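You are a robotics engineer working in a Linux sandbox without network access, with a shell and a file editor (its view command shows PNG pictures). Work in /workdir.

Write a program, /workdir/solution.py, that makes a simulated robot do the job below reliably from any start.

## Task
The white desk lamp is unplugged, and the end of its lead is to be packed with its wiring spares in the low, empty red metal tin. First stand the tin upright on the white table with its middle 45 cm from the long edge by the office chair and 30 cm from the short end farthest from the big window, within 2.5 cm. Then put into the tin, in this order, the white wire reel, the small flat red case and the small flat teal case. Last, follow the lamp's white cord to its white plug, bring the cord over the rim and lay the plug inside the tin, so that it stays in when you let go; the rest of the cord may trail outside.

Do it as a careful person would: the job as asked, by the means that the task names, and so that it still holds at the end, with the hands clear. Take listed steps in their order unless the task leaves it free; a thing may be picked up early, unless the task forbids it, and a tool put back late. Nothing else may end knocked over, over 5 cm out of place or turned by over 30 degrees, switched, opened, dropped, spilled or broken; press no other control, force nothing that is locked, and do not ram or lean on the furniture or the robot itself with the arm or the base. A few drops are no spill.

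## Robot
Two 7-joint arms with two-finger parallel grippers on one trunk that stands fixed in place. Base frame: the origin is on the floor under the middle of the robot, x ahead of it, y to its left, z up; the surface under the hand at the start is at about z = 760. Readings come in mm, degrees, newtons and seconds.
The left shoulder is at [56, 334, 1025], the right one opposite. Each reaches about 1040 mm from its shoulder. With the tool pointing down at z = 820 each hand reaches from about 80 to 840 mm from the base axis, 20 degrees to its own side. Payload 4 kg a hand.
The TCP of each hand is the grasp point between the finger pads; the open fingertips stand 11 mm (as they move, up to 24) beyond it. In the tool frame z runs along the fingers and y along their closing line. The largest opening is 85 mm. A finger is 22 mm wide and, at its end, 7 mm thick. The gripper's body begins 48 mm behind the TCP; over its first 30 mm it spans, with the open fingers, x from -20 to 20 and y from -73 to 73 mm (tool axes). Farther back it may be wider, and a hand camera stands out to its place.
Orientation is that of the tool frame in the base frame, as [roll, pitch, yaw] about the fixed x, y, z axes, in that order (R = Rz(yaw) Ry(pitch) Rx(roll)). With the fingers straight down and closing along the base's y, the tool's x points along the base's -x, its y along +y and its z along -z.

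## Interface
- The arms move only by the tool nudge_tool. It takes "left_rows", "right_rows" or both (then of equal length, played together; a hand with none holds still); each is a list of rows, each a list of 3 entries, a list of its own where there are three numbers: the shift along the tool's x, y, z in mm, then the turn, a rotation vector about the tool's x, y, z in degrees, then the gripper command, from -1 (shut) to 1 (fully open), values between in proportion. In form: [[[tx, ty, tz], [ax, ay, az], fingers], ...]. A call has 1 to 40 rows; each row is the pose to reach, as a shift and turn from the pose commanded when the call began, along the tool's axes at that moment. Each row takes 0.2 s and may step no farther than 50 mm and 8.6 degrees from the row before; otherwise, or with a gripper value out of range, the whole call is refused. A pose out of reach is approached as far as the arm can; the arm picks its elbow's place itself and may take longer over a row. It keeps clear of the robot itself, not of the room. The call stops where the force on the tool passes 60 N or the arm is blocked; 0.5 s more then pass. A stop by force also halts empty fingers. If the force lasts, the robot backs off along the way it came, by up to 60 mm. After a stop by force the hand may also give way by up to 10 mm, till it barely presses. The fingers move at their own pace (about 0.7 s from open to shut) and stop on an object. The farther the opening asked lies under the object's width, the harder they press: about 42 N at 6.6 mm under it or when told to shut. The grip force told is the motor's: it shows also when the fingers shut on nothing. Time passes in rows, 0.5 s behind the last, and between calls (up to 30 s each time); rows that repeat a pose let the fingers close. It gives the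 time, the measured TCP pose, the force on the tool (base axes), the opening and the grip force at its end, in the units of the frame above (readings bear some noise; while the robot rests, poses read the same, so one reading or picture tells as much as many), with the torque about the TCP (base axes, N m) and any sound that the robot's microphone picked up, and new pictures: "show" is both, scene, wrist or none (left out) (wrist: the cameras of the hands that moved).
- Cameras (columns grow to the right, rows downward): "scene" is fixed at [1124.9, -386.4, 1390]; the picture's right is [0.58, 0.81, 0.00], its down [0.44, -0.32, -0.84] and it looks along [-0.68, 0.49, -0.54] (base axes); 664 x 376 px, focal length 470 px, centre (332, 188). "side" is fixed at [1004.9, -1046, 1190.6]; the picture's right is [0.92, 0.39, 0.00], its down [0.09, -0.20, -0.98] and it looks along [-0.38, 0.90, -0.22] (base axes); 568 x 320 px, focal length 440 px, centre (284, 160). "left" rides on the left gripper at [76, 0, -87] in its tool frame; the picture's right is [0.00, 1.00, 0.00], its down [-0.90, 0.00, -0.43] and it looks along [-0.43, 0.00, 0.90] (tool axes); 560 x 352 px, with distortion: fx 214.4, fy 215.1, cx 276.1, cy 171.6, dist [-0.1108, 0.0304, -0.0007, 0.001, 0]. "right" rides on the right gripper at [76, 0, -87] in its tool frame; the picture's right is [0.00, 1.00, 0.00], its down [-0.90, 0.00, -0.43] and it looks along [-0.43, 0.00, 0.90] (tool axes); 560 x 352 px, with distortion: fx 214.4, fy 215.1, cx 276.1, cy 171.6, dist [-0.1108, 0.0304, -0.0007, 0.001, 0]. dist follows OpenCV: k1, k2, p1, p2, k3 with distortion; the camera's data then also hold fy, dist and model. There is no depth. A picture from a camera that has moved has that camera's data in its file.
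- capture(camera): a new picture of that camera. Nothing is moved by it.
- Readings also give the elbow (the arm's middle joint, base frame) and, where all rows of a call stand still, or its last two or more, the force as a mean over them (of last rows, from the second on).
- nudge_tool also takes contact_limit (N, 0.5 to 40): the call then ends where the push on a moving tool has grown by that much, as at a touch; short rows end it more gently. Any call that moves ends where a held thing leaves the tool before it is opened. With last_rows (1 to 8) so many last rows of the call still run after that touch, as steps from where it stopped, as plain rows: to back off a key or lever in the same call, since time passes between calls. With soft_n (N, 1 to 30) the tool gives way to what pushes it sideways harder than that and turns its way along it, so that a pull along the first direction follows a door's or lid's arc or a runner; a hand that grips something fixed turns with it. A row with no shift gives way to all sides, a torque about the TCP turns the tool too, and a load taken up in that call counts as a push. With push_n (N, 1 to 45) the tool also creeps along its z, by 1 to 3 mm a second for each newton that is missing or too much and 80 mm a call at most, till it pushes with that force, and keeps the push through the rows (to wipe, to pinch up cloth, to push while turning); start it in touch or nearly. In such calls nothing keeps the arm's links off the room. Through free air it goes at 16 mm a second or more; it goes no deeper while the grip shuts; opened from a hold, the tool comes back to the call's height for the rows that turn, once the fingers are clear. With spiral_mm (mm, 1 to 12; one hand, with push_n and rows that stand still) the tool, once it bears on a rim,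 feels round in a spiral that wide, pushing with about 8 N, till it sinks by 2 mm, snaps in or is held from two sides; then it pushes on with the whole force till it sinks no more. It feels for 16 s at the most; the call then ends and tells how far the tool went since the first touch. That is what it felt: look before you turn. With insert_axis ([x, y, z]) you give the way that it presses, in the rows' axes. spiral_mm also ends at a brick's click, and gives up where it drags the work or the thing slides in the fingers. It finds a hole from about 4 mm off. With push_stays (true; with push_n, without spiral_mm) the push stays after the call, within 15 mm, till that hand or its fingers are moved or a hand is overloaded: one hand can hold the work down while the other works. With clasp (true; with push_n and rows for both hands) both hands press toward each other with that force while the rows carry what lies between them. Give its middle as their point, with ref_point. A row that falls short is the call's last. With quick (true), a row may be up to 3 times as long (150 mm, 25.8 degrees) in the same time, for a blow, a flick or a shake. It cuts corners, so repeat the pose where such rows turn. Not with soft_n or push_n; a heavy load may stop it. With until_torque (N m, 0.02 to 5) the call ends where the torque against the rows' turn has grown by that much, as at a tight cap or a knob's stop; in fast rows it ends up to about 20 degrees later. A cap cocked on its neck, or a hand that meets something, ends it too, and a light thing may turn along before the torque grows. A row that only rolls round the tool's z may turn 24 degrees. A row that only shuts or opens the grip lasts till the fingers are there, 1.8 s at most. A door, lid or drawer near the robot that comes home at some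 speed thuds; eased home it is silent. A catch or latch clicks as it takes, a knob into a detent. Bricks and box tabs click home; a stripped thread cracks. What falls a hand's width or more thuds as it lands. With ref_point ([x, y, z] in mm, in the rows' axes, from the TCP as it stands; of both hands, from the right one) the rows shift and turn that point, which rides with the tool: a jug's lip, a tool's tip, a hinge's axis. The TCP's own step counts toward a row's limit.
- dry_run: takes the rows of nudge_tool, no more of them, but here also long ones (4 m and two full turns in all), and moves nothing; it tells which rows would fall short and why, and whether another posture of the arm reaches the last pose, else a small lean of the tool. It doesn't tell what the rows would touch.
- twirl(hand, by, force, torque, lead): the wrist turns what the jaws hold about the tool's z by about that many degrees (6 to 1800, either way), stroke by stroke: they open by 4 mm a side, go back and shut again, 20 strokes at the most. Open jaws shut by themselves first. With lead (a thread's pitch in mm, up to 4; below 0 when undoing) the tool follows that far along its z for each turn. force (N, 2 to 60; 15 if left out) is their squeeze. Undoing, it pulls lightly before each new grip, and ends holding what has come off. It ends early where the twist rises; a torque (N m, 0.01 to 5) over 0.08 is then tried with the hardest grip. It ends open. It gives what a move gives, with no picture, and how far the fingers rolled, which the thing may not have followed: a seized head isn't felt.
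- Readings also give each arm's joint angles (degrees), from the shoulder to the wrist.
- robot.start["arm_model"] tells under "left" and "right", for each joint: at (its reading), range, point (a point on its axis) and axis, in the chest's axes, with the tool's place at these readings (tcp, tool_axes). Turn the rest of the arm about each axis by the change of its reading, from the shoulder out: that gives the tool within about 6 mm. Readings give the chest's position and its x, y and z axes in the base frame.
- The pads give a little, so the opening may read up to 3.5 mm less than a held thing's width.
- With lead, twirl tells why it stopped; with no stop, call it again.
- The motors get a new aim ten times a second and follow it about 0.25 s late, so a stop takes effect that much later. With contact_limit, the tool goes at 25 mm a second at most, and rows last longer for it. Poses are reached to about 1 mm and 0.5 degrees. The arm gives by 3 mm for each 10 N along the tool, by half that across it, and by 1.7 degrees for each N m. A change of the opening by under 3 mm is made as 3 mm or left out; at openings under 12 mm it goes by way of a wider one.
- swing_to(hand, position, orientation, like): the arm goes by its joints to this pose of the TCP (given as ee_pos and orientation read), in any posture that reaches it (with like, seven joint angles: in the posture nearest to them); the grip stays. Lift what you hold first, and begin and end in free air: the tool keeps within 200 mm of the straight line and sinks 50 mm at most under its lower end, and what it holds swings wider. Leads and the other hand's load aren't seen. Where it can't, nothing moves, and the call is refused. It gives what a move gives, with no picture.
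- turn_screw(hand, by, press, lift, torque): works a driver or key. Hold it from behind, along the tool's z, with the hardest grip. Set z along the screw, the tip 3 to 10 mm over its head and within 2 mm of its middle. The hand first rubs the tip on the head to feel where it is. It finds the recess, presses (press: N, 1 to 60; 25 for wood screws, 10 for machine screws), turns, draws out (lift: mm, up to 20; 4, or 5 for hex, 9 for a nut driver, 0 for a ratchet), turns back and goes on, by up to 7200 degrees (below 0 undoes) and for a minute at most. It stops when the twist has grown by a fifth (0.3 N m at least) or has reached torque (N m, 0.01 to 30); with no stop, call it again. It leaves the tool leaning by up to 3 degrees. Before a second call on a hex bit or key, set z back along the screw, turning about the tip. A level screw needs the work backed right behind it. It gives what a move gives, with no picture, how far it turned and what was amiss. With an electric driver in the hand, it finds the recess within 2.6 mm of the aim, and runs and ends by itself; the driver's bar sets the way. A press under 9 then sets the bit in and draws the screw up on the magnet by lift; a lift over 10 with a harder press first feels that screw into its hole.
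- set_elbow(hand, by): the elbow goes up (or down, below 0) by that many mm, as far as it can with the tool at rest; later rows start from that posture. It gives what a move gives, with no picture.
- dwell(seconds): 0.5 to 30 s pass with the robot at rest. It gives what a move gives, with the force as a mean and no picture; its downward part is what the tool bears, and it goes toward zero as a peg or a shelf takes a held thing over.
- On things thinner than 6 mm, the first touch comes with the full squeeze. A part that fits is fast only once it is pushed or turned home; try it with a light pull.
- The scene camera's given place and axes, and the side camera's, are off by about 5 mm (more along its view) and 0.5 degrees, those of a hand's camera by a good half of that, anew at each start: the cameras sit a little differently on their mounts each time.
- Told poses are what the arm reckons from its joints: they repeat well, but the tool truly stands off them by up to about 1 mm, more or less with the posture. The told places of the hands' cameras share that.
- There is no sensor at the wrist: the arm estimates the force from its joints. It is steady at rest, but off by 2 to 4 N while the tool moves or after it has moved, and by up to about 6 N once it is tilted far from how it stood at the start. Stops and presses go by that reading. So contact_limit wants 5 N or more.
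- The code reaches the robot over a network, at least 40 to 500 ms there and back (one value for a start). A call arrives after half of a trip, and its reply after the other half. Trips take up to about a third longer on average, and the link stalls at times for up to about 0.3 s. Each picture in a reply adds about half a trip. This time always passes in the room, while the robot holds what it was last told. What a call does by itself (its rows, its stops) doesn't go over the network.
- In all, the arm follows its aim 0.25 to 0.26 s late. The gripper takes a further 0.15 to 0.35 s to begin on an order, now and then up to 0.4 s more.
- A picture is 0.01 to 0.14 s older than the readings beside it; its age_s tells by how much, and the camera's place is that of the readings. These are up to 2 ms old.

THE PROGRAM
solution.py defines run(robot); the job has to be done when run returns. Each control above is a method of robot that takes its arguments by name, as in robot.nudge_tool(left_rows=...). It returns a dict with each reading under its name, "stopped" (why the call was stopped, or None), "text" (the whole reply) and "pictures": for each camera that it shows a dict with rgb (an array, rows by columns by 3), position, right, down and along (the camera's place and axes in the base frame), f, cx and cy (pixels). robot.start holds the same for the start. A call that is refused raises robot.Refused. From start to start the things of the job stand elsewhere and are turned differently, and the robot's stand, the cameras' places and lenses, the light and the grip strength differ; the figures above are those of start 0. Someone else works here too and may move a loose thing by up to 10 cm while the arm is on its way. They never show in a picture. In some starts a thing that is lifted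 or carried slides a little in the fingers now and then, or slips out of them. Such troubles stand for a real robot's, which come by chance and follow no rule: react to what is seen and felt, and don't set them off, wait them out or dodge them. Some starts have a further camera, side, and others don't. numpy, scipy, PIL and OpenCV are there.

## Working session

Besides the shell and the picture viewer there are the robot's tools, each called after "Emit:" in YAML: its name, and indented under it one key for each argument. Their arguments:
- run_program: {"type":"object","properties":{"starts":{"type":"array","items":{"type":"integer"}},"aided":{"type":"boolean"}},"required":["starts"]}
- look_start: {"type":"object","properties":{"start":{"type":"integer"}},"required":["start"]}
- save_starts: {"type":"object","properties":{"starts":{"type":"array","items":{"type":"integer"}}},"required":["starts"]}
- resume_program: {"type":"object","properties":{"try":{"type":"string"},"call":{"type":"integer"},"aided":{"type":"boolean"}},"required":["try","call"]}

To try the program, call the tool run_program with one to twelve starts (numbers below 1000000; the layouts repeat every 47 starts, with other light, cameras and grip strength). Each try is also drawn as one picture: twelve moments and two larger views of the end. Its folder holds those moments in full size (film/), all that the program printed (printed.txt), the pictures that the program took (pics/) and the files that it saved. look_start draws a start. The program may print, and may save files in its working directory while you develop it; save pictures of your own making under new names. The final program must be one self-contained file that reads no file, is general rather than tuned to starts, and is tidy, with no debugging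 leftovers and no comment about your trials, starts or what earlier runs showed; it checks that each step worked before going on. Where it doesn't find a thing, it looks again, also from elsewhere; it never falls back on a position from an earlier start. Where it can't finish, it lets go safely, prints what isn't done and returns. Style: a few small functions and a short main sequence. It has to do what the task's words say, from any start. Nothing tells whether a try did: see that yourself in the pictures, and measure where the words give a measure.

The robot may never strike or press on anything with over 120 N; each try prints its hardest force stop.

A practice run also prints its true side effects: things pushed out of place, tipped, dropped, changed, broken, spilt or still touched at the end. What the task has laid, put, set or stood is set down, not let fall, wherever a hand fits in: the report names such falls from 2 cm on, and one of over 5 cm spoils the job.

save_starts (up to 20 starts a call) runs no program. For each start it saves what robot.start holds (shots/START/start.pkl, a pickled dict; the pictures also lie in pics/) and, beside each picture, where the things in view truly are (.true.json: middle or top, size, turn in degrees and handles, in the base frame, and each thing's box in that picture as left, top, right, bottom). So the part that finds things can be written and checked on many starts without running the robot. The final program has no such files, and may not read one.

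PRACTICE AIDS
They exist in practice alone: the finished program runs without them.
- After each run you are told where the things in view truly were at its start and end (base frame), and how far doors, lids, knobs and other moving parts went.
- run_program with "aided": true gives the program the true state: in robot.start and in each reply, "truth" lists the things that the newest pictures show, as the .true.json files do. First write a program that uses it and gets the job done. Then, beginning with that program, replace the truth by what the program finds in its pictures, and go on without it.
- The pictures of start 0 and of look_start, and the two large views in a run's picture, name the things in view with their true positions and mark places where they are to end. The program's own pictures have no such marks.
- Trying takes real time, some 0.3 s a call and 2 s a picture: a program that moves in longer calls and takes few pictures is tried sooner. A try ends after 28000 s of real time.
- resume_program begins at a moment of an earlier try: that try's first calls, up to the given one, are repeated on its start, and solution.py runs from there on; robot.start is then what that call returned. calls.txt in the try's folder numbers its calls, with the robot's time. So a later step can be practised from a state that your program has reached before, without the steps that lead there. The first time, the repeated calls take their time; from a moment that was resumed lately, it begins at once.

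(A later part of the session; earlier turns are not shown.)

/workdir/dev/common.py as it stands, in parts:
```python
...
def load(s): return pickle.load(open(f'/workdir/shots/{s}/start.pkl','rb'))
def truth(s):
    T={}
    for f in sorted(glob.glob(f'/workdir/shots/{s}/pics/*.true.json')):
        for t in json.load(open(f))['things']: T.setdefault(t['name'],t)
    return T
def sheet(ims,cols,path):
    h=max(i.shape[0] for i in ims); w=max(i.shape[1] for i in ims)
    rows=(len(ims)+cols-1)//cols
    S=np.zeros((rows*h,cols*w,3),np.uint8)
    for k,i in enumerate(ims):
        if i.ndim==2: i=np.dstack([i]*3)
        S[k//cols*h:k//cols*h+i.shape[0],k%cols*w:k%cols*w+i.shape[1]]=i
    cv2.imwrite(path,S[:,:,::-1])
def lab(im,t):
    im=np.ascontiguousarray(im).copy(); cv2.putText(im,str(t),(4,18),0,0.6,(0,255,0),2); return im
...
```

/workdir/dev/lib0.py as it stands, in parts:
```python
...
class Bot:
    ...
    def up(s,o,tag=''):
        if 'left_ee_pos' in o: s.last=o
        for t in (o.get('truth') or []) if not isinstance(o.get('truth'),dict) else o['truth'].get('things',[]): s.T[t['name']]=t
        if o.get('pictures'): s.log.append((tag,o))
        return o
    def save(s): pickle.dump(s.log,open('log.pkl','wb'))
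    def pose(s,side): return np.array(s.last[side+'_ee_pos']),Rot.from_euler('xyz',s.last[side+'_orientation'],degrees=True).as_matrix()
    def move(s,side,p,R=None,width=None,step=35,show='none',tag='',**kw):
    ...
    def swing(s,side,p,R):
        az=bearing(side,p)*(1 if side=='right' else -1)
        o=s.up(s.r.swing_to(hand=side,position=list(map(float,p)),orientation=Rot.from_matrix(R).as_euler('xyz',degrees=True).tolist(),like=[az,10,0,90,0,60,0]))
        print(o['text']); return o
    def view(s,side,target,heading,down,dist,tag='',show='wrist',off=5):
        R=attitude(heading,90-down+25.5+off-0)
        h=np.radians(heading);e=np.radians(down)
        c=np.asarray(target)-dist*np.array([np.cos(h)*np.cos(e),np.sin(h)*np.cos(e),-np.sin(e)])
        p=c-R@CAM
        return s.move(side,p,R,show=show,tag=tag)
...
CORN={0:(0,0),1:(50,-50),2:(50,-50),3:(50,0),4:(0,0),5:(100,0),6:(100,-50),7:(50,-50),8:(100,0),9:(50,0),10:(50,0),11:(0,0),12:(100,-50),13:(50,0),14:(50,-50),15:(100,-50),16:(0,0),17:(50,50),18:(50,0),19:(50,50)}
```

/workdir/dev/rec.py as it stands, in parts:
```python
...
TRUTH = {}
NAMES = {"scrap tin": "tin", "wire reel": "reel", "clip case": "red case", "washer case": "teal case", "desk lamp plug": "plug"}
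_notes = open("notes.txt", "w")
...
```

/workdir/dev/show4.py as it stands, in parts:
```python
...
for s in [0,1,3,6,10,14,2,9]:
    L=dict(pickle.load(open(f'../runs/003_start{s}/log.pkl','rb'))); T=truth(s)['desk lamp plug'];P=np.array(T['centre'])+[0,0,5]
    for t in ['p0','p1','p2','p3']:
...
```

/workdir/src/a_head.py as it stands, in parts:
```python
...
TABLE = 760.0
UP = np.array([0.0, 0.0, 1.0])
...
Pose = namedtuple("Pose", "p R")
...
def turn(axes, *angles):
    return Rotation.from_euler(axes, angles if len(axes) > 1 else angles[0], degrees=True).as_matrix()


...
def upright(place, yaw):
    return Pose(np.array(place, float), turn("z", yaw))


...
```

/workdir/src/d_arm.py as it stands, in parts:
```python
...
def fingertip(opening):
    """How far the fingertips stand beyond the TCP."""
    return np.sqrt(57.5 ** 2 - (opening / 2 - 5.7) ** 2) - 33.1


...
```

View /workdir/tmp/a.png

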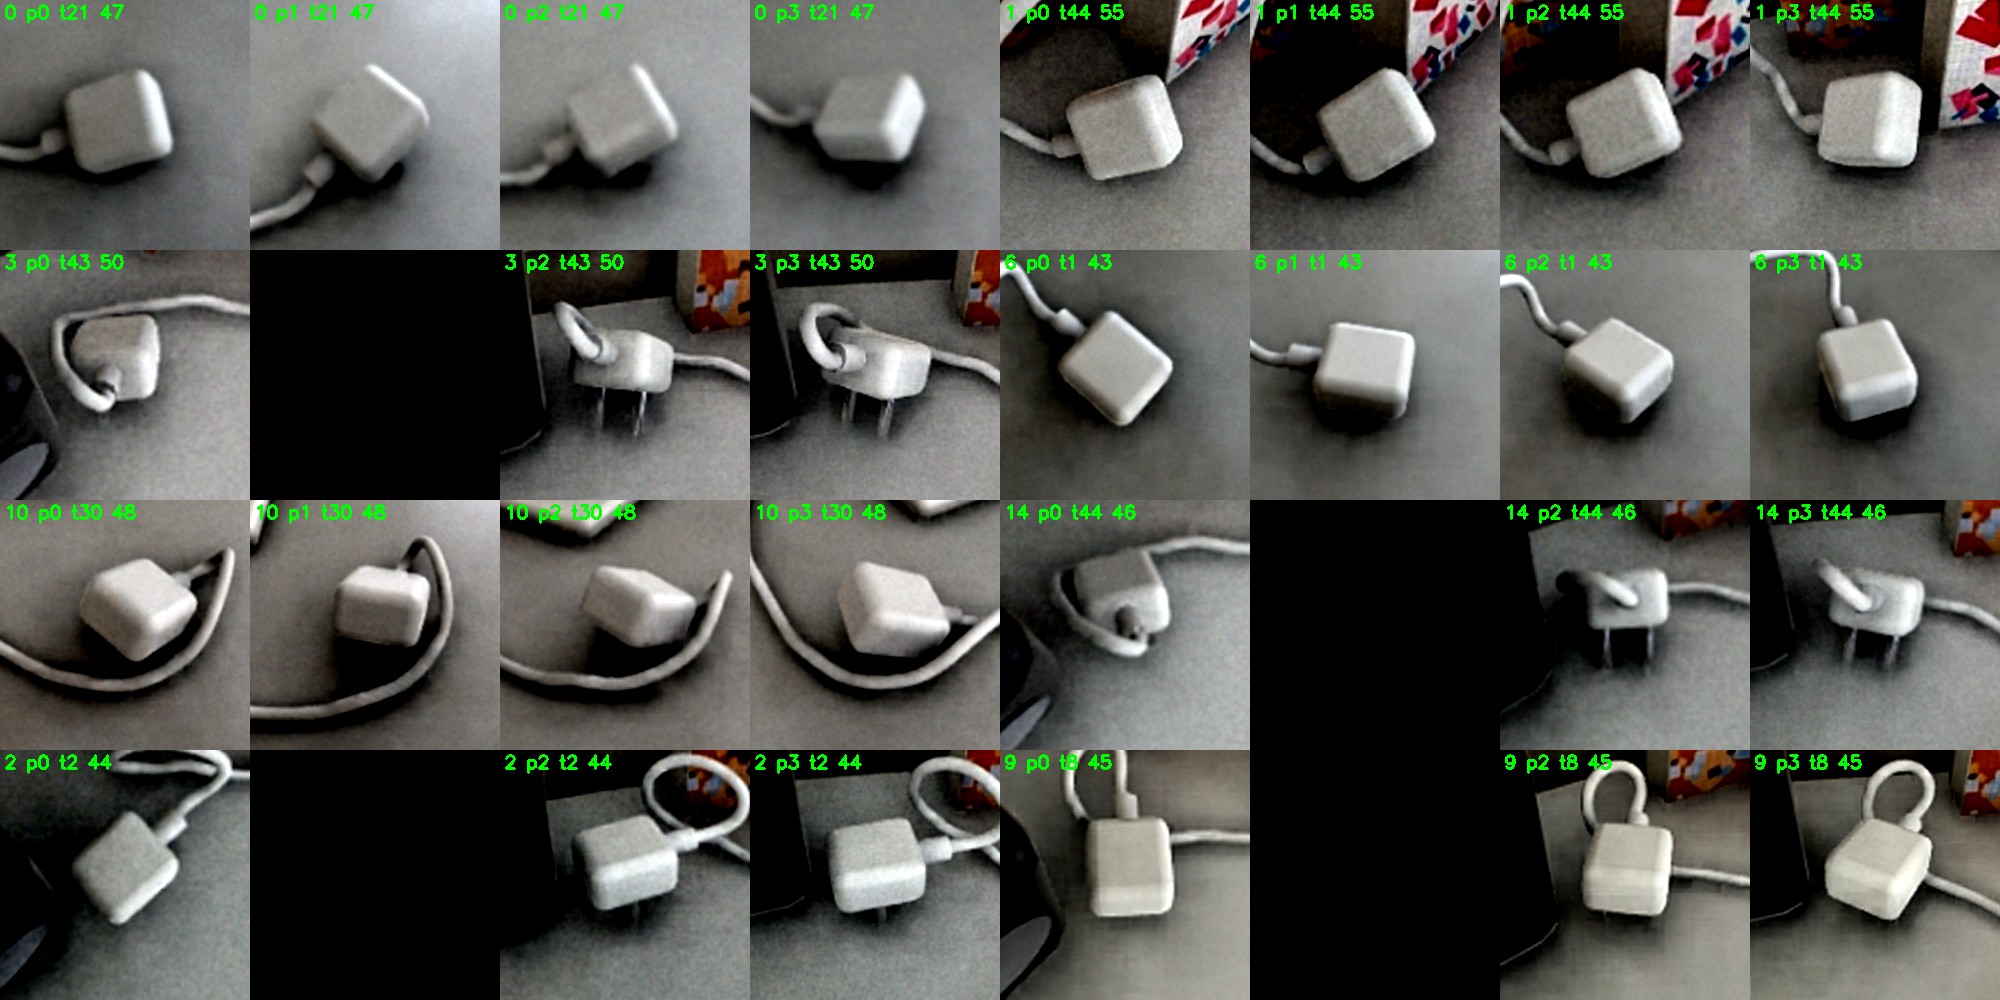

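```bash
cd /workdir/src; cat > b_view.py <<'E'

# ---------------------------------------------------------------- pictures

class View:
    """A hand camera's picture, as maps of brightness, red and teal in which the hand itself is blanked."""

    def __init__(self, picture, tool, opening, offset=np.zeros(3)):
        self.picture, self.tool = picture, tool
        self.eye = np.array(picture["position"]) + tool.R @ offset
        self.axes = np.array([picture["right"], picture["down"], picture["along"]])
        self.focal = np.array([picture["f"], picture.get("fy", picture["f"])])
        self.centre = np.array([picture["cx"], picture["cy"]])
        rgb = cv2.GaussianBlur(picture["rgb"].astype(np.float32), (0, 0), 0.7) + 8
        pale = rgb[(rgb.min(2) > 0.72 * rgb.max(2)) & (rgb.min(2) > 90) & (rgb.max(2) < 250)]
        tint = np.median(pale / pale.mean(1, keepdims=True), axis=0) if len(pale) else np.float32([1, 1, 1])
        red, green, blue = np.log(rgb / tint).transpose(2, 0, 1)
        self.hidden = self.hand_pixels(opening)
        self.grey = np.minimum(np.minimum(red, green), blue)
        self.maps = {"grey": self.grey, "red": np.clip(red - np.maximum(green, blue) - np.abs(green - blue) / 2, 0, 0.7),
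                     "teal": np.clip(np.minimum(green, blue) - red, 0, 0.5)}
        self.maps = {name: self.blanked(image) for name, image in self.maps.items()}

    def blanked(self, image):
        return np.where(self.hidden, np.float32(np.nan), image)

    def bend(self, x, y):
        k1, k2, p1, p2, k3 = self.picture.get("dist") or [0] * 5
        r = x * x + y * y
        gain = 1 + r * (k1 + r * (k2 + r * k3))
        return x * gain + 2 * p1 * x * y + p2 * (r + 2 * x * x), y * gain + 2 * p2 * x * y + p1 * (r + 2 * y * y)

    def project(self, points):
        local = (points - self.eye) @ self.axes.T
        depth = np.maximum(local[..., 2], 1.0)
        return np.stack(self.bend(local[..., 0] / depth, local[..., 1] / depth), -1) * self.focal + self.centre

    def on_plane(self, pixels, height):
        """Where the pixels' rays meet a level plane (behind the camera for rays that rise)."""
        seen = (pixels - self.centre) / self.focal
        true = seen
        for _ in range(20):
            true = true + seen - np.stack(self.bend(true[..., 0], true[..., 1]), -1)
        rays = true @ self.axes[:2] + self.axes[2]
        return self.eye + rays * (height - self.eye[2]) / rays[..., 2:]

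    def hand_pixels(self, opening):
        tip, half = fingertip(opening), opening / 2
        pad = [(x, half + y, z) for x in (-12, 12) for y in (-1.5, 9) for z in (tip + 1.5, tip - 40)]
        link = [(x, y, z) for x in (-20, 20) for y, z in [(half - 6, tip - 42), (half + 30, tip - 44), (66, -72), (8, -72)]]
        palm = [(x, y, z) for x in (-30, 28) for y in (-30, 30) for z in (-46, -70)]
        mask = np.zeros(self.picture["rgb"].shape[:2], np.uint8)
        for part, jaw in product((pad, link, palm), (-1, 1)):
            pixels = self.project(self.tool.p + np.array(part) * [1, jaw, 1] @ self.tool.R.T)
            cv2.fillConvexPoly(mask, cv2.convexHull(np.clip(pixels, -3000, 3000).astype(np.int32)), 1)
        return mask > 0

    def millimetres(self, point):
        """The size of a pixel at a point."""
        return np.linalg.norm(point - self.eye) / self.focal[0]


def sample(image, pixels):
    """The image's values at the pixels; NaN outside it."""
    flat = np.clip(pixels.reshape(-1, 2), -9, 9999).astype(np.float32)
    grid = np.pad(flat, [(0, -len(flat) % 1024), (0, 0)]).reshape(-1, 1024, 2)
    values = cv2.remap(image, grid, None, cv2.INTER_LINEAR, borderValue=np.nan)
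    return values.ravel()[:len(flat)].reshape(pixels.shape[:-1])


def contrast(view, image, points, normals, gap):
    """By how much the image is higher just inside the edge points than just outside."""
    return sample(image, view.project(points - gap * normals)) - sample(image, view.project(points + gap * normals))


def refine(score, C, R, spread, shifts, spins, rounds=9, keep=1):
    """Improve a batch of poses by random steps that shrink; gives the best ones first."""
    random = np.random.default_rng(0)
    for size in np.geomspace(spread, 0.5, rounds):
        steps = size * random.random((len(C), 24, 1)) * (np.arange(24) > 0)[:, None]
        moves = steps * random.normal(size=(len(C), 24, len(shifts))) @ shifts
        twists = 0.05 * steps * random.normal(size=(len(C), 24, len(spins))) @ spins
        C = (C[:, None] + moves).reshape(-1, 3)
        R = Rotation.from_rotvec(twists.reshape(-1, 3)).as_matrix() @ np.repeat(R, 24, axis=0)
        scores = score(C, R, size).reshape(-1, 24)
        order = np.argsort(-scores.max(1))[:max(keep, int(0.7 * len(scores)))]
        best = order * 24 + scores.argmax(1)[order]
        C, R, scores = C[best], R[best], scores.ravel()[best]
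    return C, R, scores

E
cat > c_things.py <<'E'

# ---------------------------------------------------------------- finding the tin, the reel and the cases

def circle(radius, height, count, sense=1.0):
    """Edge points and their outward normals, as rows of six."""
    angles = np.linspace(0, 2 * np.pi, count, endpoint=False)
    out = np.c_[np.cos(angles), np.sin(angles), 0 * angles]
    return np.c_[radius * out + height * UP, sense * out]


def line(start, end, normal, count):
    return np.c_[np.linspace(start, end, count), np.tile(normal, (count, 1))]


CASE_EDGES = np.concatenate(
    [line((17, -21, 12), (17, 21, 12), (1, 0, 0), 10), line((-3.5, -19, 14), (-3.5, 19, 14), (-1, 0, 0), 8)]
    + [line((-1, 23 * side, 12), (15, 23 * side, 12), (0, side, 0), 5) for side in (-1, 1)]
    + [line((-15, 21 * side, 14), (-6, 21 * side, 14), (0, -side, 0), 3) for side in (-1, 1)]
    + [line((-15, 23.5 * side, 11), (-6, 23.5 * side, 11), (0, side, 0), 3) for side in (-1, 1)])

Kind = namedtuple("Kind", "tone spot edges half rounding width sure")
KINDS = {
    "tin": Kind("red", (42, 64, 80, 1), circle(50, 60, 48), (50, 50, 30), 50, 6, 0.4),
    "reel": Kind("grey", (6, 11, 21, -1), np.r_[circle(7.7, 20, 20, -1), circle(23.7, 20, 24)], (24, 24, 10), 24, 48, 0.4),
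    "red case": Kind("red", (12, 34, 42, 1), CASE_EDGES, (19, 25, 7), 2, 50, 0.4),
    "teal case": Kind("teal", (12, 34, 42, 1), CASE_EDGES, (19, 25, 7), 2, 50, 0.4),
}


def spots(view, image, spot, height, table, area, count):
    """The places on the table where a disc stands out most from the ring round it."""
    u, v = np.meshgrid(np.arange(-40, area[0] + 40, 2.0), np.arange(-40, area[1] + 40, 2.0))
    points = table.p + np.stack([u, v, 0 * u + height], -1) @ table.R.T
    plan = sample(image, view.project(points))
    behind = (view.eye + (points - view.eye) * (view.eye[2] - TABLE) / (view.eye[2] - TABLE - height) - table.p) @ table.R
    known = np.isfinite(plan) & (behind[..., :2].min(-1) > 4)
    disc, inner, outer, sense = spot
    radius = 2 * np.hypot(*np.mgrid[-(outer // 2):outer // 2 + 1, -(outer // 2):outer // 2 + 1])
    means = []
    for part in (radius <= disc, (radius >= inner) & (radius <= outer)):
        kernel = np.float32(part / part.sum())
        share = cv2.filter2D(np.float32(known), -1, kernel, borderType=cv2.BORDER_CONSTANT)
        total = cv2.filter2D(np.where(known, plan, np.float32(0)), -1, kernel, borderType=cv2.BORDER_CONSTANT)
        means.append(np.where(share > 0.4, total / np.maximum(share, 0.4), np.nan))
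    response = np.nan_to_num(sense * (means[0] - means[1])) * (u > 0) * (v > 0) * (u < area[0]) * (v < area[1])
    peaks = (response == ndimage.maximum_filter(response, 15)) & (response > 0.03)
    return points[peaks][np.argsort(-response[peaks])[:count]] - height * UP


def edge_score(view, kind):
    def score(C, R, size):
        points = C[:, None] + kind.edges[:, :3] @ R.transpose(0, 2, 1)
        normals = kind.edges[:, 3:] @ R.transpose(0, 2, 1)
        steps = contrast(view, view.maps[kind.tone], points, normals, max(size, 1.3 * view.millimetres(C[0])))
        marks = np.sign(steps) * np.log1p(np.abs(steps) / 0.06) / 2
        return np.nansum(marks, 1) / np.maximum(np.isfinite(marks).sum(1), 0.6 * len(kind.edges))
    return score


def fit(view, name, places, spread=6.0):
    """The pose near one of the places in which the thing's edges suit the picture best, and how well."""
    yaws = range(0, 360, 30) if "case" in name else [0]
    C = np.repeat(places, len(yaws), axis=0)
    R = np.array([turn("z", yaw) for yaw in yaws] * len(places))
    if "case" in name:
        C = C - 6 * R[:, :, 0]
    C, R, scores = refine(edge_score(view, KINDS[name]), C, R, spread, np.eye(3)[:2], UP[None], keep=3)
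    return Pose(C[0], R[0]), scores[0]

E
cd ../dev; cat > data.py <<'E'
import sys,os,glob,pickle,importlib.util,numpy as np,cv2,time
from common import sheet,lab,truth,load
def build(parts):
    src=''.join(open(f).read() for f in parts); m=type(sys)('S'); exec(compile(src,'S','exec'),m.__dict__); return m
S=build(sorted(glob.glob('/workdir/src/[a-z]_*.py')))
from lib0 import CORN,U,V
NAMES={"scrap tin":"tin","wire reel":"reel","clip case":"red case","washer case":"teal case","desk lamp plug":"plug"}
def table_of(s): 
    c=CORN[s%47]; return S.upright(np.array([220,35,760])+c[0]*U+c[1]*V,-45)
def pose_of(o,side): return S.Pose(np.array(o[side+'_ee_pos']),S.turn('xyz',*o[side+'_orientation']))
def tool_of(pic):
    A=np.array([pic['right'],pic['down'],pic['along']]); c,s=np.cos(np.radians(25.5)),np.sin(np.radians(25.5))
    B=np.array([[0,1,0],[-c,0,-s],[-s,0,c]]); R=A.T@B; return S.Pose(np.array(pic['position'])-R@S.CAMERA,R)
def old_views(tags=('sR','sL','f0','f1')):
    for d in sorted(glob.glob('/workdir/runs/003_*')):
        s=int(d.split('start')[1]); L=dict(pickle.load(open(d+'/log.pkl','rb')))
        T={NAMES[k]:v for k,v in truth(s).items() if k in NAMES}
        for t in tags:
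            if t in L:
                for side,pic in L[t]['pictures'].items():
                    if side in('left','right'): yield s,t,side,pic,pose_of(L[t],side),85,T
def new_views(pattern):
    for d in sorted(glob.glob('/workdir/runs/'+pattern)):
        if not os.path.exists(d+'/log.pkl'): continue
        s=int(d.split('start')[1].split('_')[0]); W={}
        for l in open(d+'/notes.txt'):
            f=l.split()
            if ' w ' in l and f[0].isdigit(): W[int(f[0])]=(f[2],float(f[f.index('w')+1]))
        for n,who,o in pickle.load(open(d+'/log.pkl','rb')):
            T={NAMES[t['name']]:t for t in o.get('truth') or [] if t['name'] in NAMES}
            for side,pic in o['pictures'].items():
                if side in('left','right'):
                    w=[v[1] for k,v in W.items() if k<=n and v[0]==side[0]]
                    yield s,(n,who),side,pic,tool_of(pic),(w[-1] if w else 85),T
E
cat > t1.py <<'E'
from data import *
ims=[]
for s,t,side,pic,tool,w,T in list(new_views('004_start16'))[2:20:2]:
    v=S.View(pic,tool,w); im=pic['rgb'].copy(); im[v.hidden]=im[v.hidden]//2+np.uint8([0,70,0]); ims.append(lab(im,w))
sheet(ims,3,'../tmp/a.png')
print(pic['dist'],type(pic['position']))
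E
python3 t1.py
```

```text
Traceback (most recent call last):
  File "/workdir/dev/t1.py", line 4, in <module>
    v=S.View(pic,tool,w); im=pic['rgb'].copy(); im[v.hidden]=im[v.hidden]//2+np.uint8([0,70,0]); ims.append(lab(im,w))
  File "S", line 88, in __init__
  File "S", line 124, in hand_pixels
  File "S", line 106, in project
  File "S", line 98, in bend
ValueError: The truth value of an array with more than one element is ambiguous. Use a.any() or a.all()
```

View /workdir/tmp/a.png

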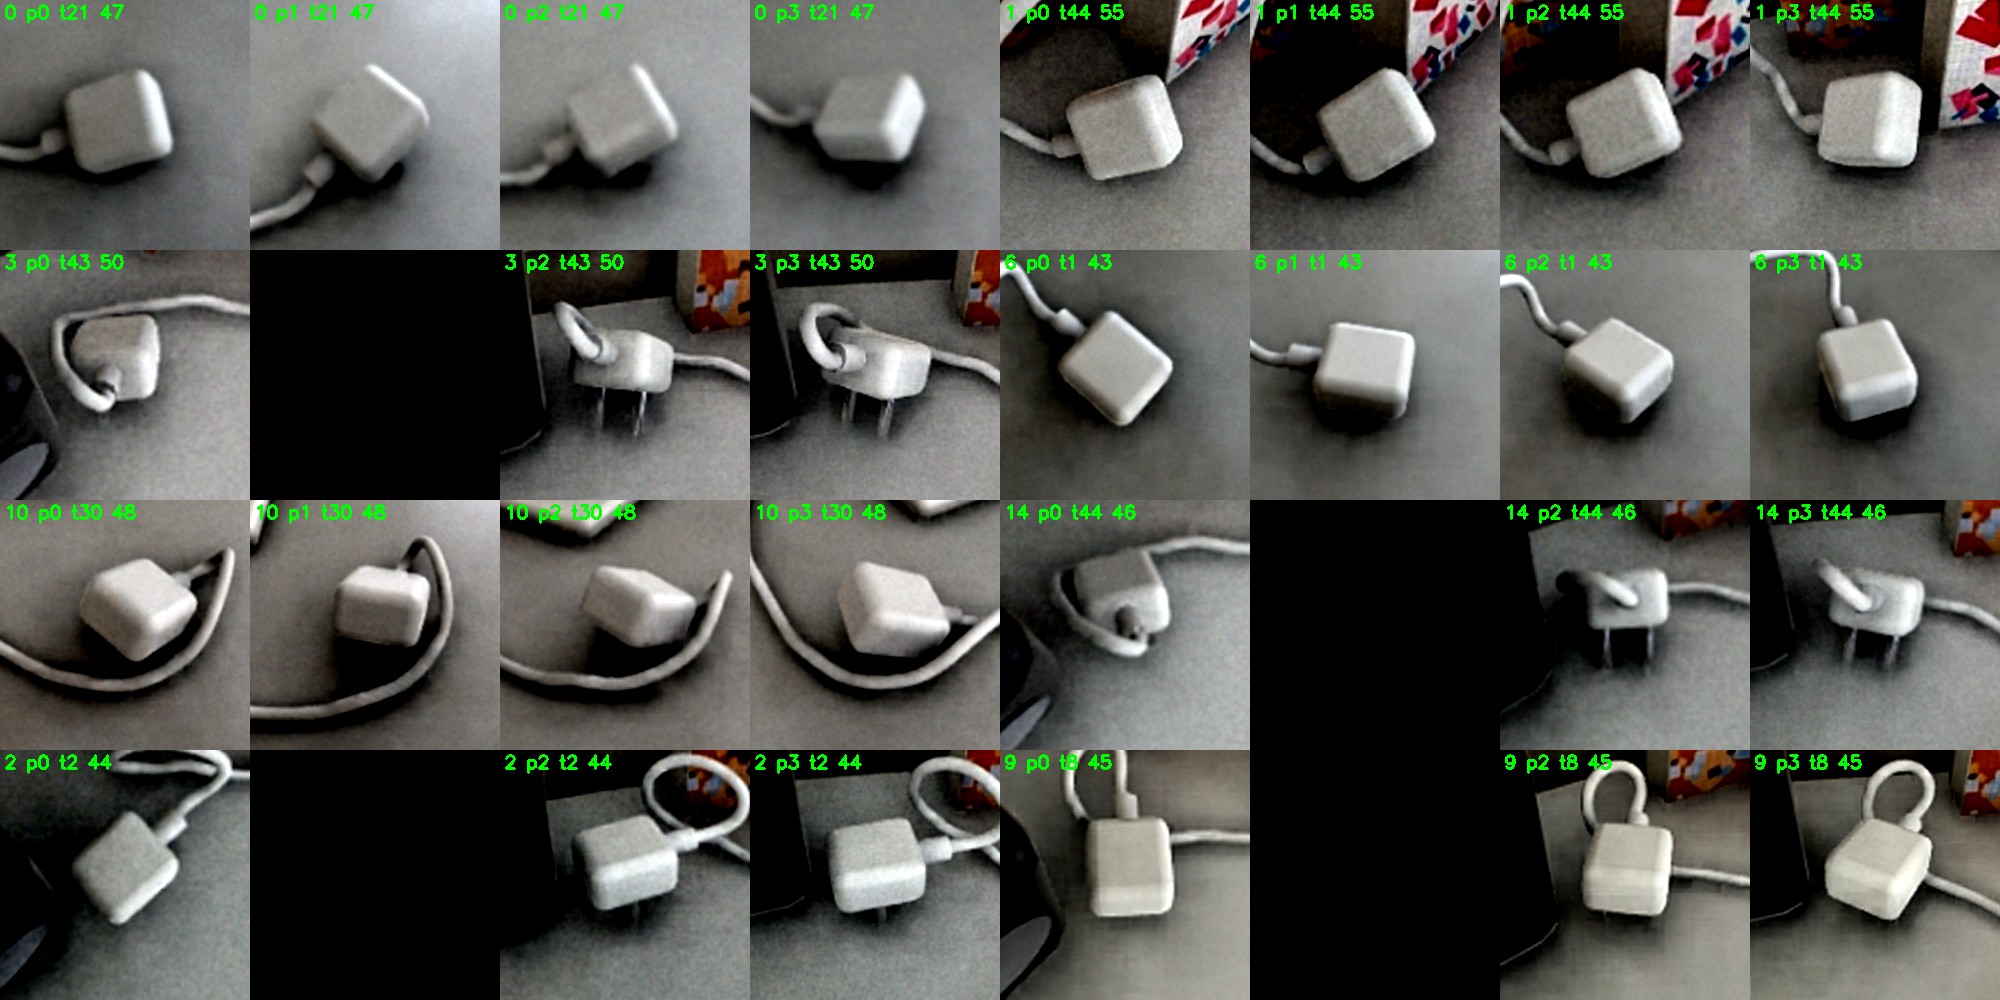

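```bash
cd /workdir/dev; sed -i 's/self.picture.get("dist") or \[0\] \* 5/self.picture["dist"]/' ../src/b_view.py; python3 t1.py && echo ok
```

```text
[-0.1108  0.0304 -0.0007  0.001   0.    ] <class 'numpy.ndarray'>
ok
```

View /workdir/tmp/a.png

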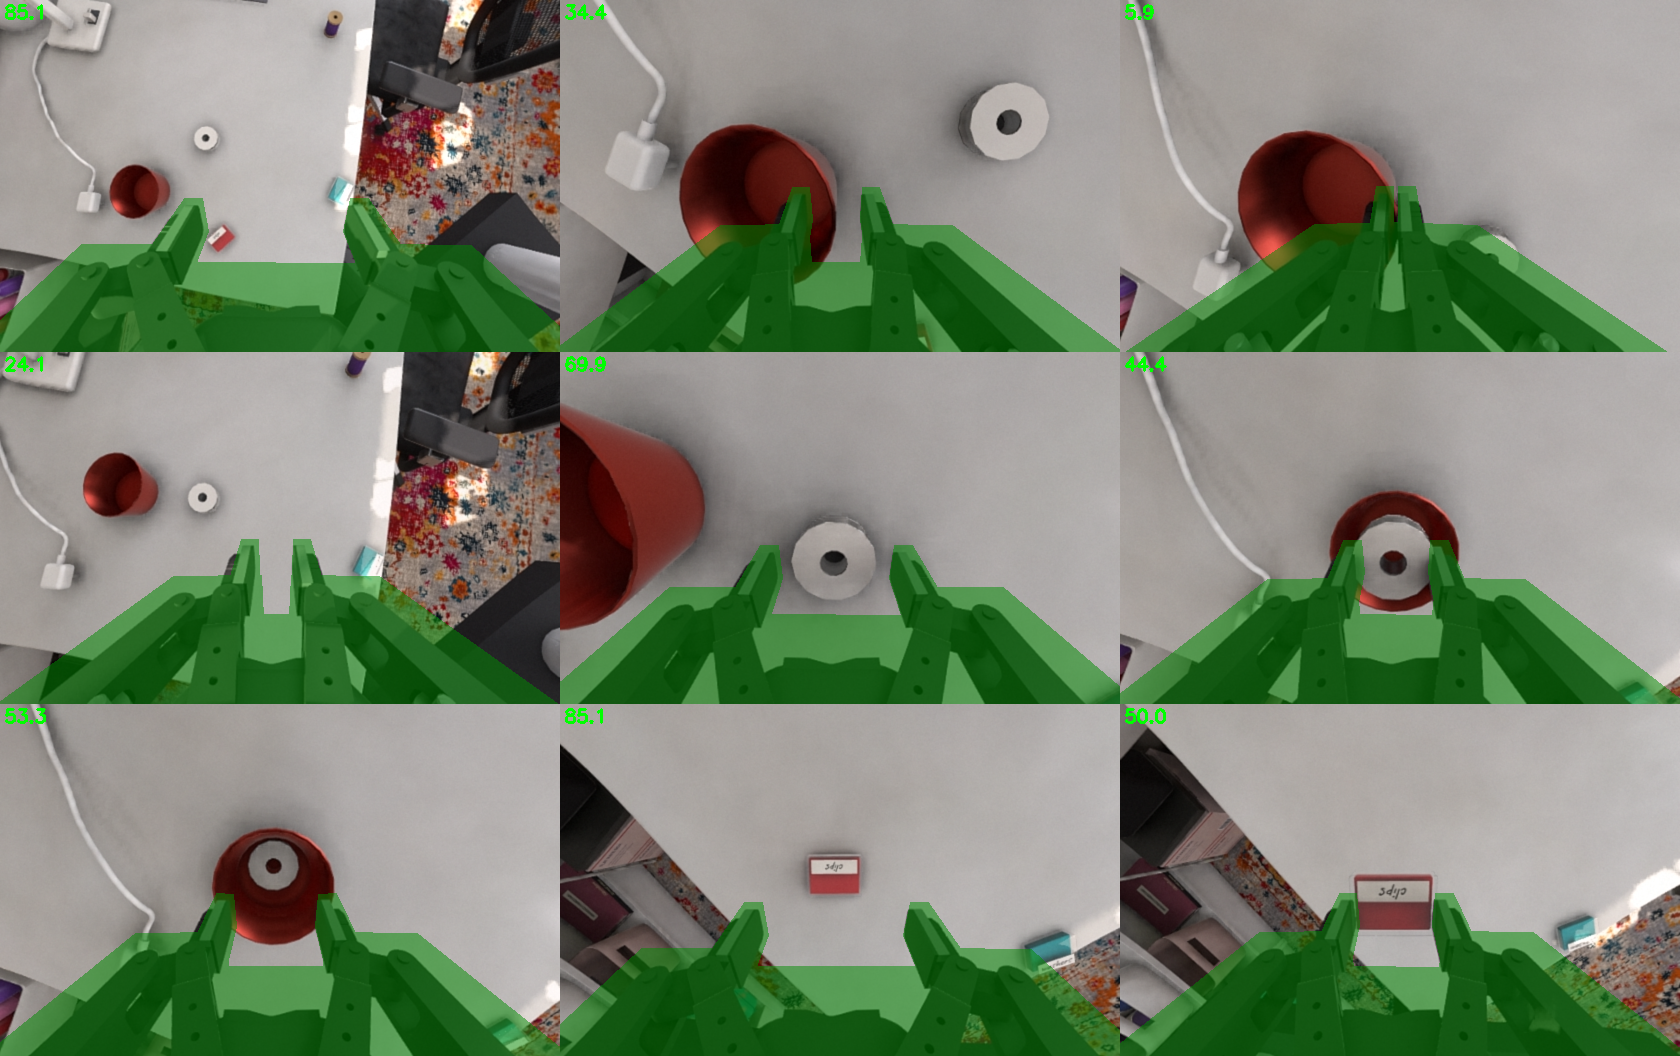

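```bash
cd /workdir/dev; python3 - <<'E'
p='../src/b_view.py'; s=open(p).read()
s=s.replace("""        pad = [(x, half + y, z) for x in (-12, 12) for y in (-1.5, 9) for z in (tip + 1.5, tip - 40)]
        link = [(x, y, z) for x in (-20, 20) for y, z in [(half - 6, tip - 42), (half + 30, tip - 44), (66, -72), (8, -72)]]
        palm = [(x, y, z) for x in (-30, 28) for y in (-30, 30) for z in (-46, -70)]
""","""        pad = [(x, half + y, tip + z) for x in (-12.5, 12.5) for y, z in [(-1.5, 1.5), (9, 1.5), (12, -18), (12, -40), (-1.5, -40)]]
        link = [(x, y, z) for x in (-16, 18) for y, z in [(half - 5, tip - 43), (half + 26, tip - 46), (62, -76), (8, -76)]]
        palm = [(x, y, z) for x in (-30, 28) for y in (-30, 30) for z in (-58, -76)]
""")
open(p,'w').write(s)
p='../src/c_things.py'; s=open(p).read()
s+='''

def camera_offset(view, opening):
    """How far the hand's camera truly sits from its told place (tool axes), judged by the outline of the fingertips."""
    tip, half = fingertip(opening), opening / 2
    edges = np.concatenate([line((11, half + 1, tip), (11, half + 6, tip), (0, 0, 1), 4),
                            line((9, half, tip), (-9, half, tip), (0, -1, 0), 4),
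                            line((-11, half, tip - 3), (-11, half, tip - 30), (-1, 0, 0), 4),
                            line((11, half + 7, tip - 2), (11, half + 7, tip - 12), (0, 1, 0), 4)])
    edges = np.r_[edges, edges * [1, -1, 1, 1, -1, 1]]

    def score(C, R, size):
        points = C[:, None] + edges[:, :3] @ view.tool.R.T
        steps = contrast(view, -view.grey, points, edges[:, 3:] @ view.tool.R.T, max(size, 0.8))
        return np.clip(np.nan_to_num(steps), -0.2, 0.8).mean(1)

    C, _, scores = refine(score, np.tile(view.tool.p, (4, 1)), np.tile(np.eye(3), (4, 1, 1)), 3, np.eye(3), np.zeros((1, 3)), 12, 4)
    return (view.tool.p - C[0]) @ view.tool.R, scores[0]
'''
open(p,'w').write(s)
E
cat > t2.py <<'E'
from data import *
np.set_printoptions(precision=1,suppress=True,linewidth=200)
last=None
for s,t,side,pic,tool,w,T in old_views():
    v=S.View(pic,tool,w); o,sc=S.camera_offset(v,w)
    if s!=last: print(); print(s,end=' ')
    last=s; print(t,o,round(sc,2),end=' | ')
for s,t,side,pic,tool,w,T in new_views('004*'):
    if w<69 or side!='left': continue
    v=S.View(pic,tool,w); o,sc=S.camera_offset(v,w)
    if s!=last: print(); print(s,end=' ')
    last=s; print(round(w),o,round(sc,2),end=' | ')
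E
python3 t2.py
```

```text
0 sR [ 5.7  1.9 -7. ] 0.28 | sL [ 0.6 -0.6  1.7] 0.3 | f0 [ 4.1  2.  -4.1] 0.25 | f1 [ 0.2 -0.8  1.7] 0.33 | 
1 sR [  7.3   2.5 -11.4] 0.26 | sL [-0.5 -4.5  1.2] 0.32 | f0 [-0.5 -5.2  0.6] 0.4 | f1 [-0.6 -5.1  1.1] 0.41 | 
10 sR [ 2.4  0.8 -3.2] 0.24 | sL [-0.2 -4.3 -0.3] 0.38 | f0 [-4.1 -2.1  4.5] 0.36 | f1 [-4.7 -2.   4.6] 0.4 | 
12 sR [ 4.4  2.4 -5.3] 0.3 | sL [1.4 2.7 1. ] 0.33 | f0 [0.8 2.8 0.5] 0.32 | f1 [1.5 3.4 1.1] 0.35 | 
13 sR [ 3.9  4.6 -3.6] 0.3 | sL [ 1.8 -1.8  3.2] 0.34 | f0 [-0.7 -1.8  3.4] 0.32 | f1 [ 0.9 -2.2  3.5] 0.39 | 
14 sR [ 9.2  6.8 -3.7] 0.28 | sL [2.9 0.3 0.8] 0.33 | f0 [-3.7  0.4  1.6] 0.37 | f1 [-3.9  0.5  1.9] 0.39 | 
2 sR [ 8.1  0.8 -7.1] 0.25 | sL [ 3.3 -0.2 -4.7] 0.34 | f0 [ 2.6  0.4 -4.3] 0.38 | f1 [ 2.7  0.4 -4.3] 0.4 | 
3 sR [ 2.7  4.2 -3. ] 0.31 | sL [1.2 0.1 1.3] 0.38 | f0 [ 1.5 -0.1  1. ] 0.41 | f1 [ 1.9 -0.5  0.6] 0.42 | 
4 sR [ 3.9  5.4 -0.8] 0.28 | sL [ 1.7 -1.9  1.1] 0.36 | f0 [-1.9  0.9  6.4] 0.4 | f1 [-2.4  0.6  6.1] 0.4 | 
6 sR [ 3.4  1.2 -3.1] 0.27 | sL [ 5.1  1.2 -8. ] 0.3 | f0 [ 1.5  3.2 -2.9] 0.36 | f1 [ 1.8  3.4 -2.6] 0.37 | 
7 sR [-1.4  0.  -0.2] 0.19 | sL [ 1.7 -7.  -4.2] 0.31 | f0 [-2.5 -4.4  1.5] 0.38 | f1 [-2.8 -4.4  1.9] 0.37 | 
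9 sR [ 6.1  1.6 -6.8] 0.33 | sL [ 2.5 -2.1 -0.9] 0.38 | f0 [ 1.2 -1.9 -0.3] 0.41 | f1 [ 1.3 -1.9 -0.5] 0.43 | 
16 85 [ 9.7  1.9 -0.6] 0.28 | 85 [10.1  1.8 -2.8] 0.29 | 85 [1.5 1.9 0. ] 0.27 | 85 [ 2.   1.8 -0.7] 0.37 | 70 [ 2.1  1.9 -0.6] 0.23 | 85 [ 2.3  1.7 -0.8] 0.37 | 70 [ 2.4  1.9 -1.2] 0.27 | 85 [ 4.1 -2.2 -1.8] 0.18 | 70 [11.9  1.9 -4.1] 0.29 | 85 [ 2.4  1.7 -1. ] 0.34 | 
2 85 [ 1.4 -0.  -3.5] 0.29 | 85 [ 0.9 -0.  -6.2] 0.26 | 85 [ 0.5  1.4 -0.2] 0.24 | 85 [ 2.3 -0.2 -4.3] 0.37 | 71 [ 1.9 -0.1 -4.9] 0.26 | 85 [ 3.9  0.4 -5.7] 0.29 | 71 [ 1.8 -0.1 -4.7] 0.27 | 85 [ 2.4 -0.3 -4.3] 0.36 | 71 [ 2.1 -0.  -4.4] 0.27 | 85 [ 3.2 -0.7 -5.1] 0.37 | 
5 85 [0.1 0.7 2.3] 0.26 | 85 [9.  0.9 0.4] 0.33 | 85 [-0.7  1.2  1.5] 0.23 | 85 [-0.3  1.   0.9] 0.28 | 70 [ 6.8 -1.2 -7.1] 0.2 | 85 [0.6 1.  0.5] 0.32 | 70 [0.7 0.9 0.4] 0.23 | 
6 85 [-0.5  3.1 -2.2] 0.29 | 85 [ 8.3  3.2 -4.9] 0.26 | 85 [ 8.7  3.2 -4.7] 0.29 | 85 [ 0.6  3.  -2.5] 0.33 | 70 [ 0.5  3.  -2.7] 0.24 | 85 [ 1.1  3.  -2.2] 0.44 | 70 [ 1.1  3.1 -2.5] 0.27 | 
```

```bash
cd /workdir/dev; cat > t3.py <<'E'
from data import *
ims=[]
for s,t,side,pic,tool,w,T in list(old_views(('f1',)))[:8]:
    v=S.View(pic,tool,w); o,sc=S.camera_offset(v,w); v=S.View(pic,tool,w,o)
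    tip,half=S.fingertip(85),42.5; k=5
    for j in(-1,1):
        c=v.project(tool.p+tool.R@[0,j*half,tip-10]); M=np.array([[k,0,200-k*c[0]],[0,k,200-k*c[1]]])
        im=cv2.warpAffine(pic['rgb'],M,(400,400),flags=cv2.INTER_CUBIC); im=(255*(im/255)**.6).astype(np.uint8)
        for q in [(11,half,tip),(-11,half,tip),(11,half+7,tip),(11,half,tip-37),(-11,half,tip-37),(11,half+7,tip-18)]:
            p=M@np.r_[v.project(tool.p+tool.R@(np.array(q)*[1,j,1])),1]; cv2.circle(im,(int(p[0]),int(p[1])),3,(0,255,0),-1)
        ims.append(lab(im,s))
sheet(ims[:12],4,'../tmp/a.png')
E
python3 t3.py
```

```text
(no output)
```

View /workdir/tmp/a.png

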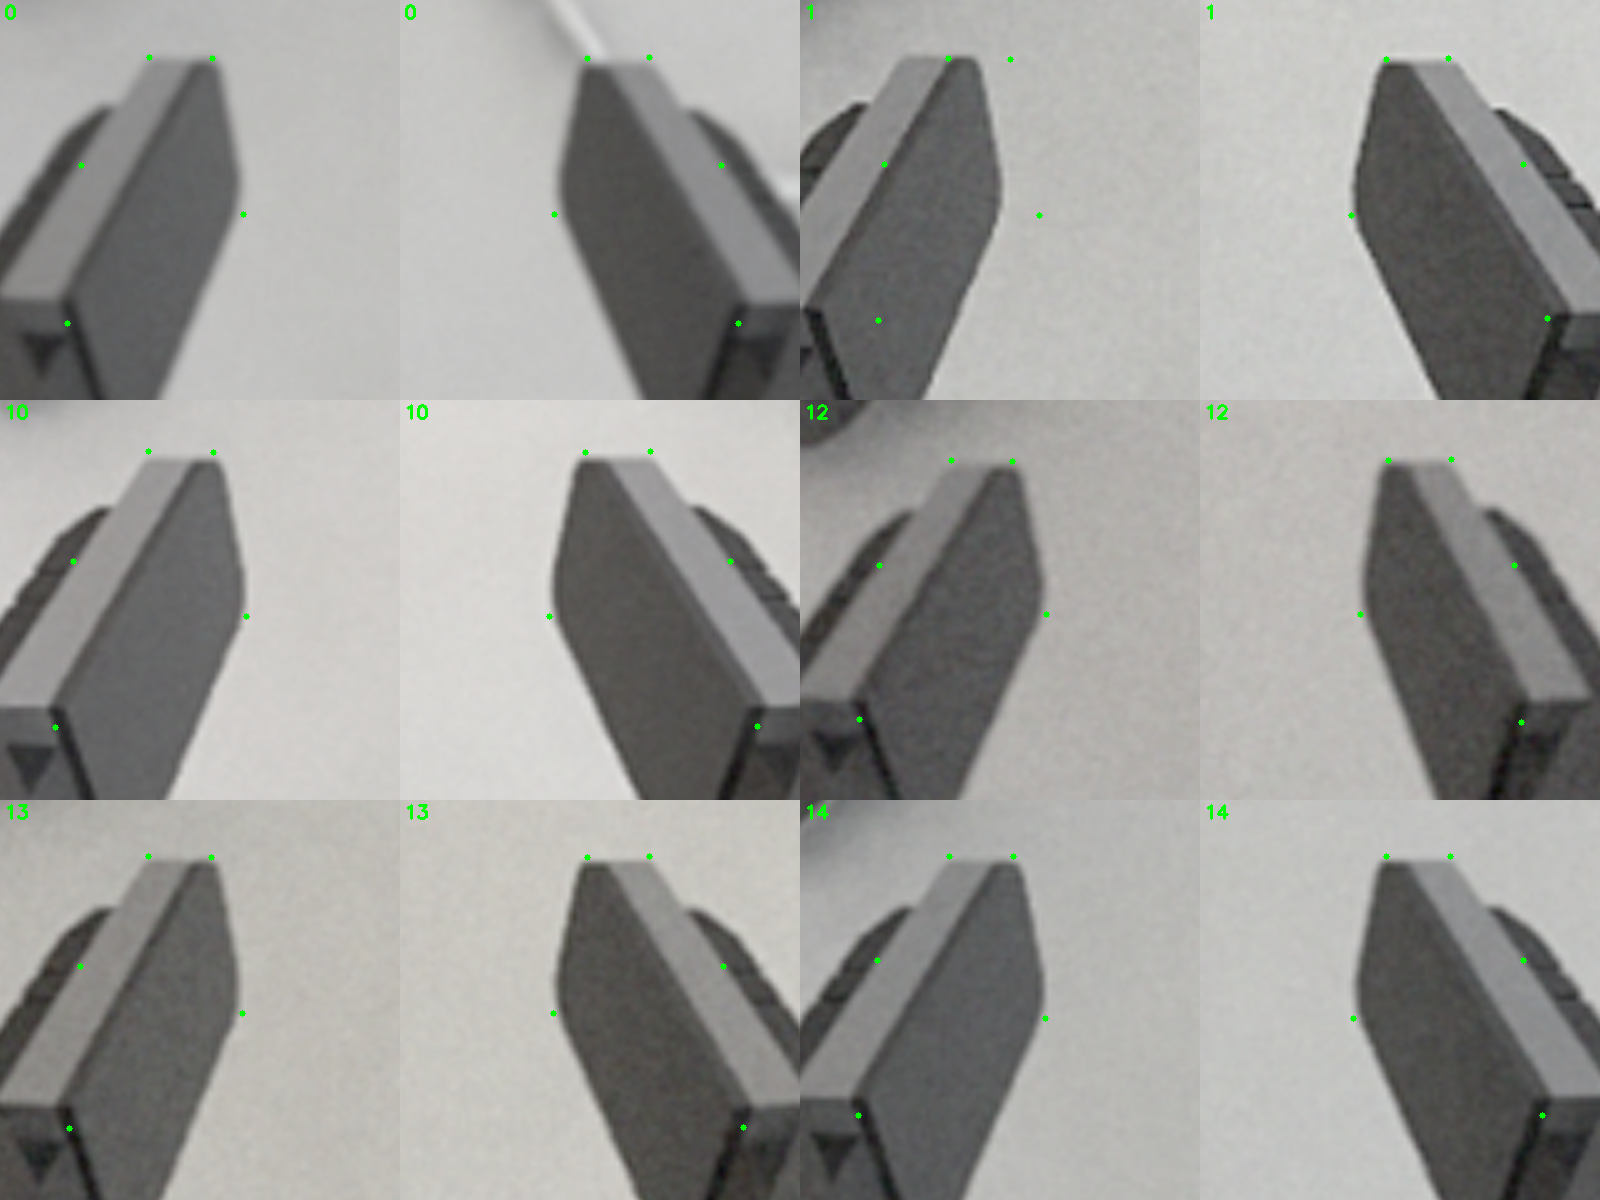

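```bash
cd /workdir/dev; python3 - <<'E'
p='../src/c_things.py'; s=open(p).read()
a=s.index("    C, _, scores = refine(score, np.tile(view.tool.p"); 
s=s[:a]+'''    C = view.tool.p + np.array(list(product(np.arange(-8, 8.1, 1.6), repeat=3)))
    C = C[np.argsort(-score(C, None, 1.2))[:12]]
    C, _, scores = refine(score, C, np.tile(np.eye(3), (12, 1, 1)), 1.2, np.eye(3), np.zeros((1, 3)))
    return (view.tool.p - C[0]) @ view.tool.R, scores[0]
'''
s=s.replace("line((9, half, tip), (-9, half, tip), (0, -1, 0), 4)","line((8, half, tip), (-6, half, tip), (0, -1, 0), 4)")
s=s.replace("return np.clip(np.nan_to_num(steps), -0.2, 0.8).mean(1)","return np.sqrt(np.clip(np.nan_to_num(steps), 0, 0.8)).mean(1)")
open(p,'w').write(s)
E
python3 t2.py
```

```text
0 sR [ 2.4  3.8 -3.8] 0.41 | sL [ 0.4 -0.7  1.8] 0.5 | f0 [ 3.7  1.9 -3.7] 0.45 | f1 [-0.1 -0.9  1.7] 0.55 | 
1 sR [ 3.3  5.4 -8.2] 0.4 | sL [ 3.3 -2.6  4.7] 0.5 | f0 [-4.3 -3.   5.2] 0.59 | f1 [-4.2 -2.9  5.6] 0.6 | 
10 sR [ 3.1  1.4 -5.1] 0.41 | sL [-0.5 -4.4 -0.1] 0.54 | f0 [-4.4 -2.1  4.7] 0.57 | f1 [-4.5 -2.1  4.6] 0.6 | 
12 sR [ 7.6  3.8 -8.1] 0.45 | sL [1.2 2.6 1.3] 0.53 | f0 [1.2 2.7 0.5] 0.52 | f1 [1.5 3.3 0.9] 0.56 | 
13 sR [ 3.9  4.6 -3.6] 0.46 | sL [ 1.8 -1.8  3.2] 0.53 | f0 [ 0.5 -1.7  3.7] 0.48 | f1 [ 0.8 -2.1  3.7] 0.6 | 
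14 sR [ 8.8  6.6 -3. ] 0.44 | sL [-4.   0.2  1.9] 0.49 | f0 [-4.   0.4  2. ] 0.58 | f1 [-3.7  0.4  1.8] 0.59 | 
2 sR [ 5.   3.  -3.2] 0.38 | sL [ 3.6 -0.5 -5.1] 0.52 | f0 [ 2.5  0.3 -4.2] 0.58 | f1 [ 2.7  0.4 -4.3] 0.59 | 
3 sR [ 2.7  4.3 -3. ] 0.49 | sL [-1.8  1.6  4.9] 0.56 | f0 [-2.   1.9  5.6] 0.59 | f1 [-1.7  1.4  5.1] 0.61 | 
4 sR [ 3.9  5.4 -0.8] 0.46 | sL [-2.1  0.5  6.4] 0.56 | f0 [-2.1  0.7  6.4] 0.6 | f1 [-2.2  0.6  6.2] 0.61 | 
6 sR [ 2.9  1.4 -4.8] 0.43 | sL [ 5.1  1.1 -8.6] 0.48 | f0 [ 1.7  3.3 -2.7] 0.56 | f1 [ 1.6  3.4 -2.5] 0.58 | 
7 sR [5.  6.5 8.3] 0.34 | sL [ 1.4 -6.8 -3.7] 0.46 | f0 [-2.2 -4.4  1.7] 0.58 | f1 [-2.3 -4.4  1.8] 0.57 | 
9 sR [ 5.4  1.8 -7.9] 0.46 | sL [ 2.5 -2.2 -1. ] 0.57 | f0 [ 1.4 -1.9 -0.4] 0.6 | f1 [ 1.4 -1.9 -0.6] 0.62 | 
16 85 [-7.5 -2.7  1.1] 0.41 | 85 [ 9.7  1.9 -2.9] 0.42 | 85 [ 6.3 -0.8 -6.5] 0.44 | 85 [ 2.   1.7 -0.6] 0.57 | 70 [ 2.1  1.8 -0.8] 0.42 | 85 [ 2.5  1.6 -0.9] 0.57 | 70 [ 2.6  1.8 -1.5] 0.47 | 85 [10.1  2.  -6.4] 0.41 | 70 [11.8  2.1 -4.1] 0.45 | 85 [ 2.3  1.7 -0.9] 0.54 | 
2 85 [ 5.9  2.3 -9.1] 0.52 | 85 [ 9.8 -0.1 -6. ] 0.42 | 85 [ 6.3 -2.4 -9.6] 0.45 | 85 [ 2.3 -0.3 -4.3] 0.57 | 71 [ 2.5 -0.  -4.8] 0.44 | 85 [ 2.2  0.  -3.7] 0.45 | 71 [ 2.  -0.1 -4.8] 0.45 | 85 [ 2.4 -0.2 -4.4] 0.55 | 71 [ 1.8 -0.1 -5.1] 0.45 | 85 [ 3.4 -0.8 -5.4] 0.54 | 
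5 85 [ 4.7  3.6 -4.1] 0.47 | 85 [8.9 0.8 0.3] 0.51 | 85 [-0.4  1.3  2. ] 0.42 | 85 [0.2 0.8 0.2] 0.48 | 70 [-0.7  0.9 -0.1] 0.37 | 85 [0.8 0.8 0.3] 0.53 | 70 [0.9 0.9 0.1] 0.43 | 
6 85 [ 0.6  3.2 -2. ] 0.48 | 85 [ 1.2  2.8 -3. ] 0.41 | 85 [ 8.6  3.2 -4.6] 0.44 | 85 [ 1.   3.  -2.5] 0.52 | 70 [ 1.   3.1 -3.2] 0.44 | 85 [ 1.   3.  -2.1] 0.63 | 70 [ 1.4  3.  -3.1] 0.48 | 
```

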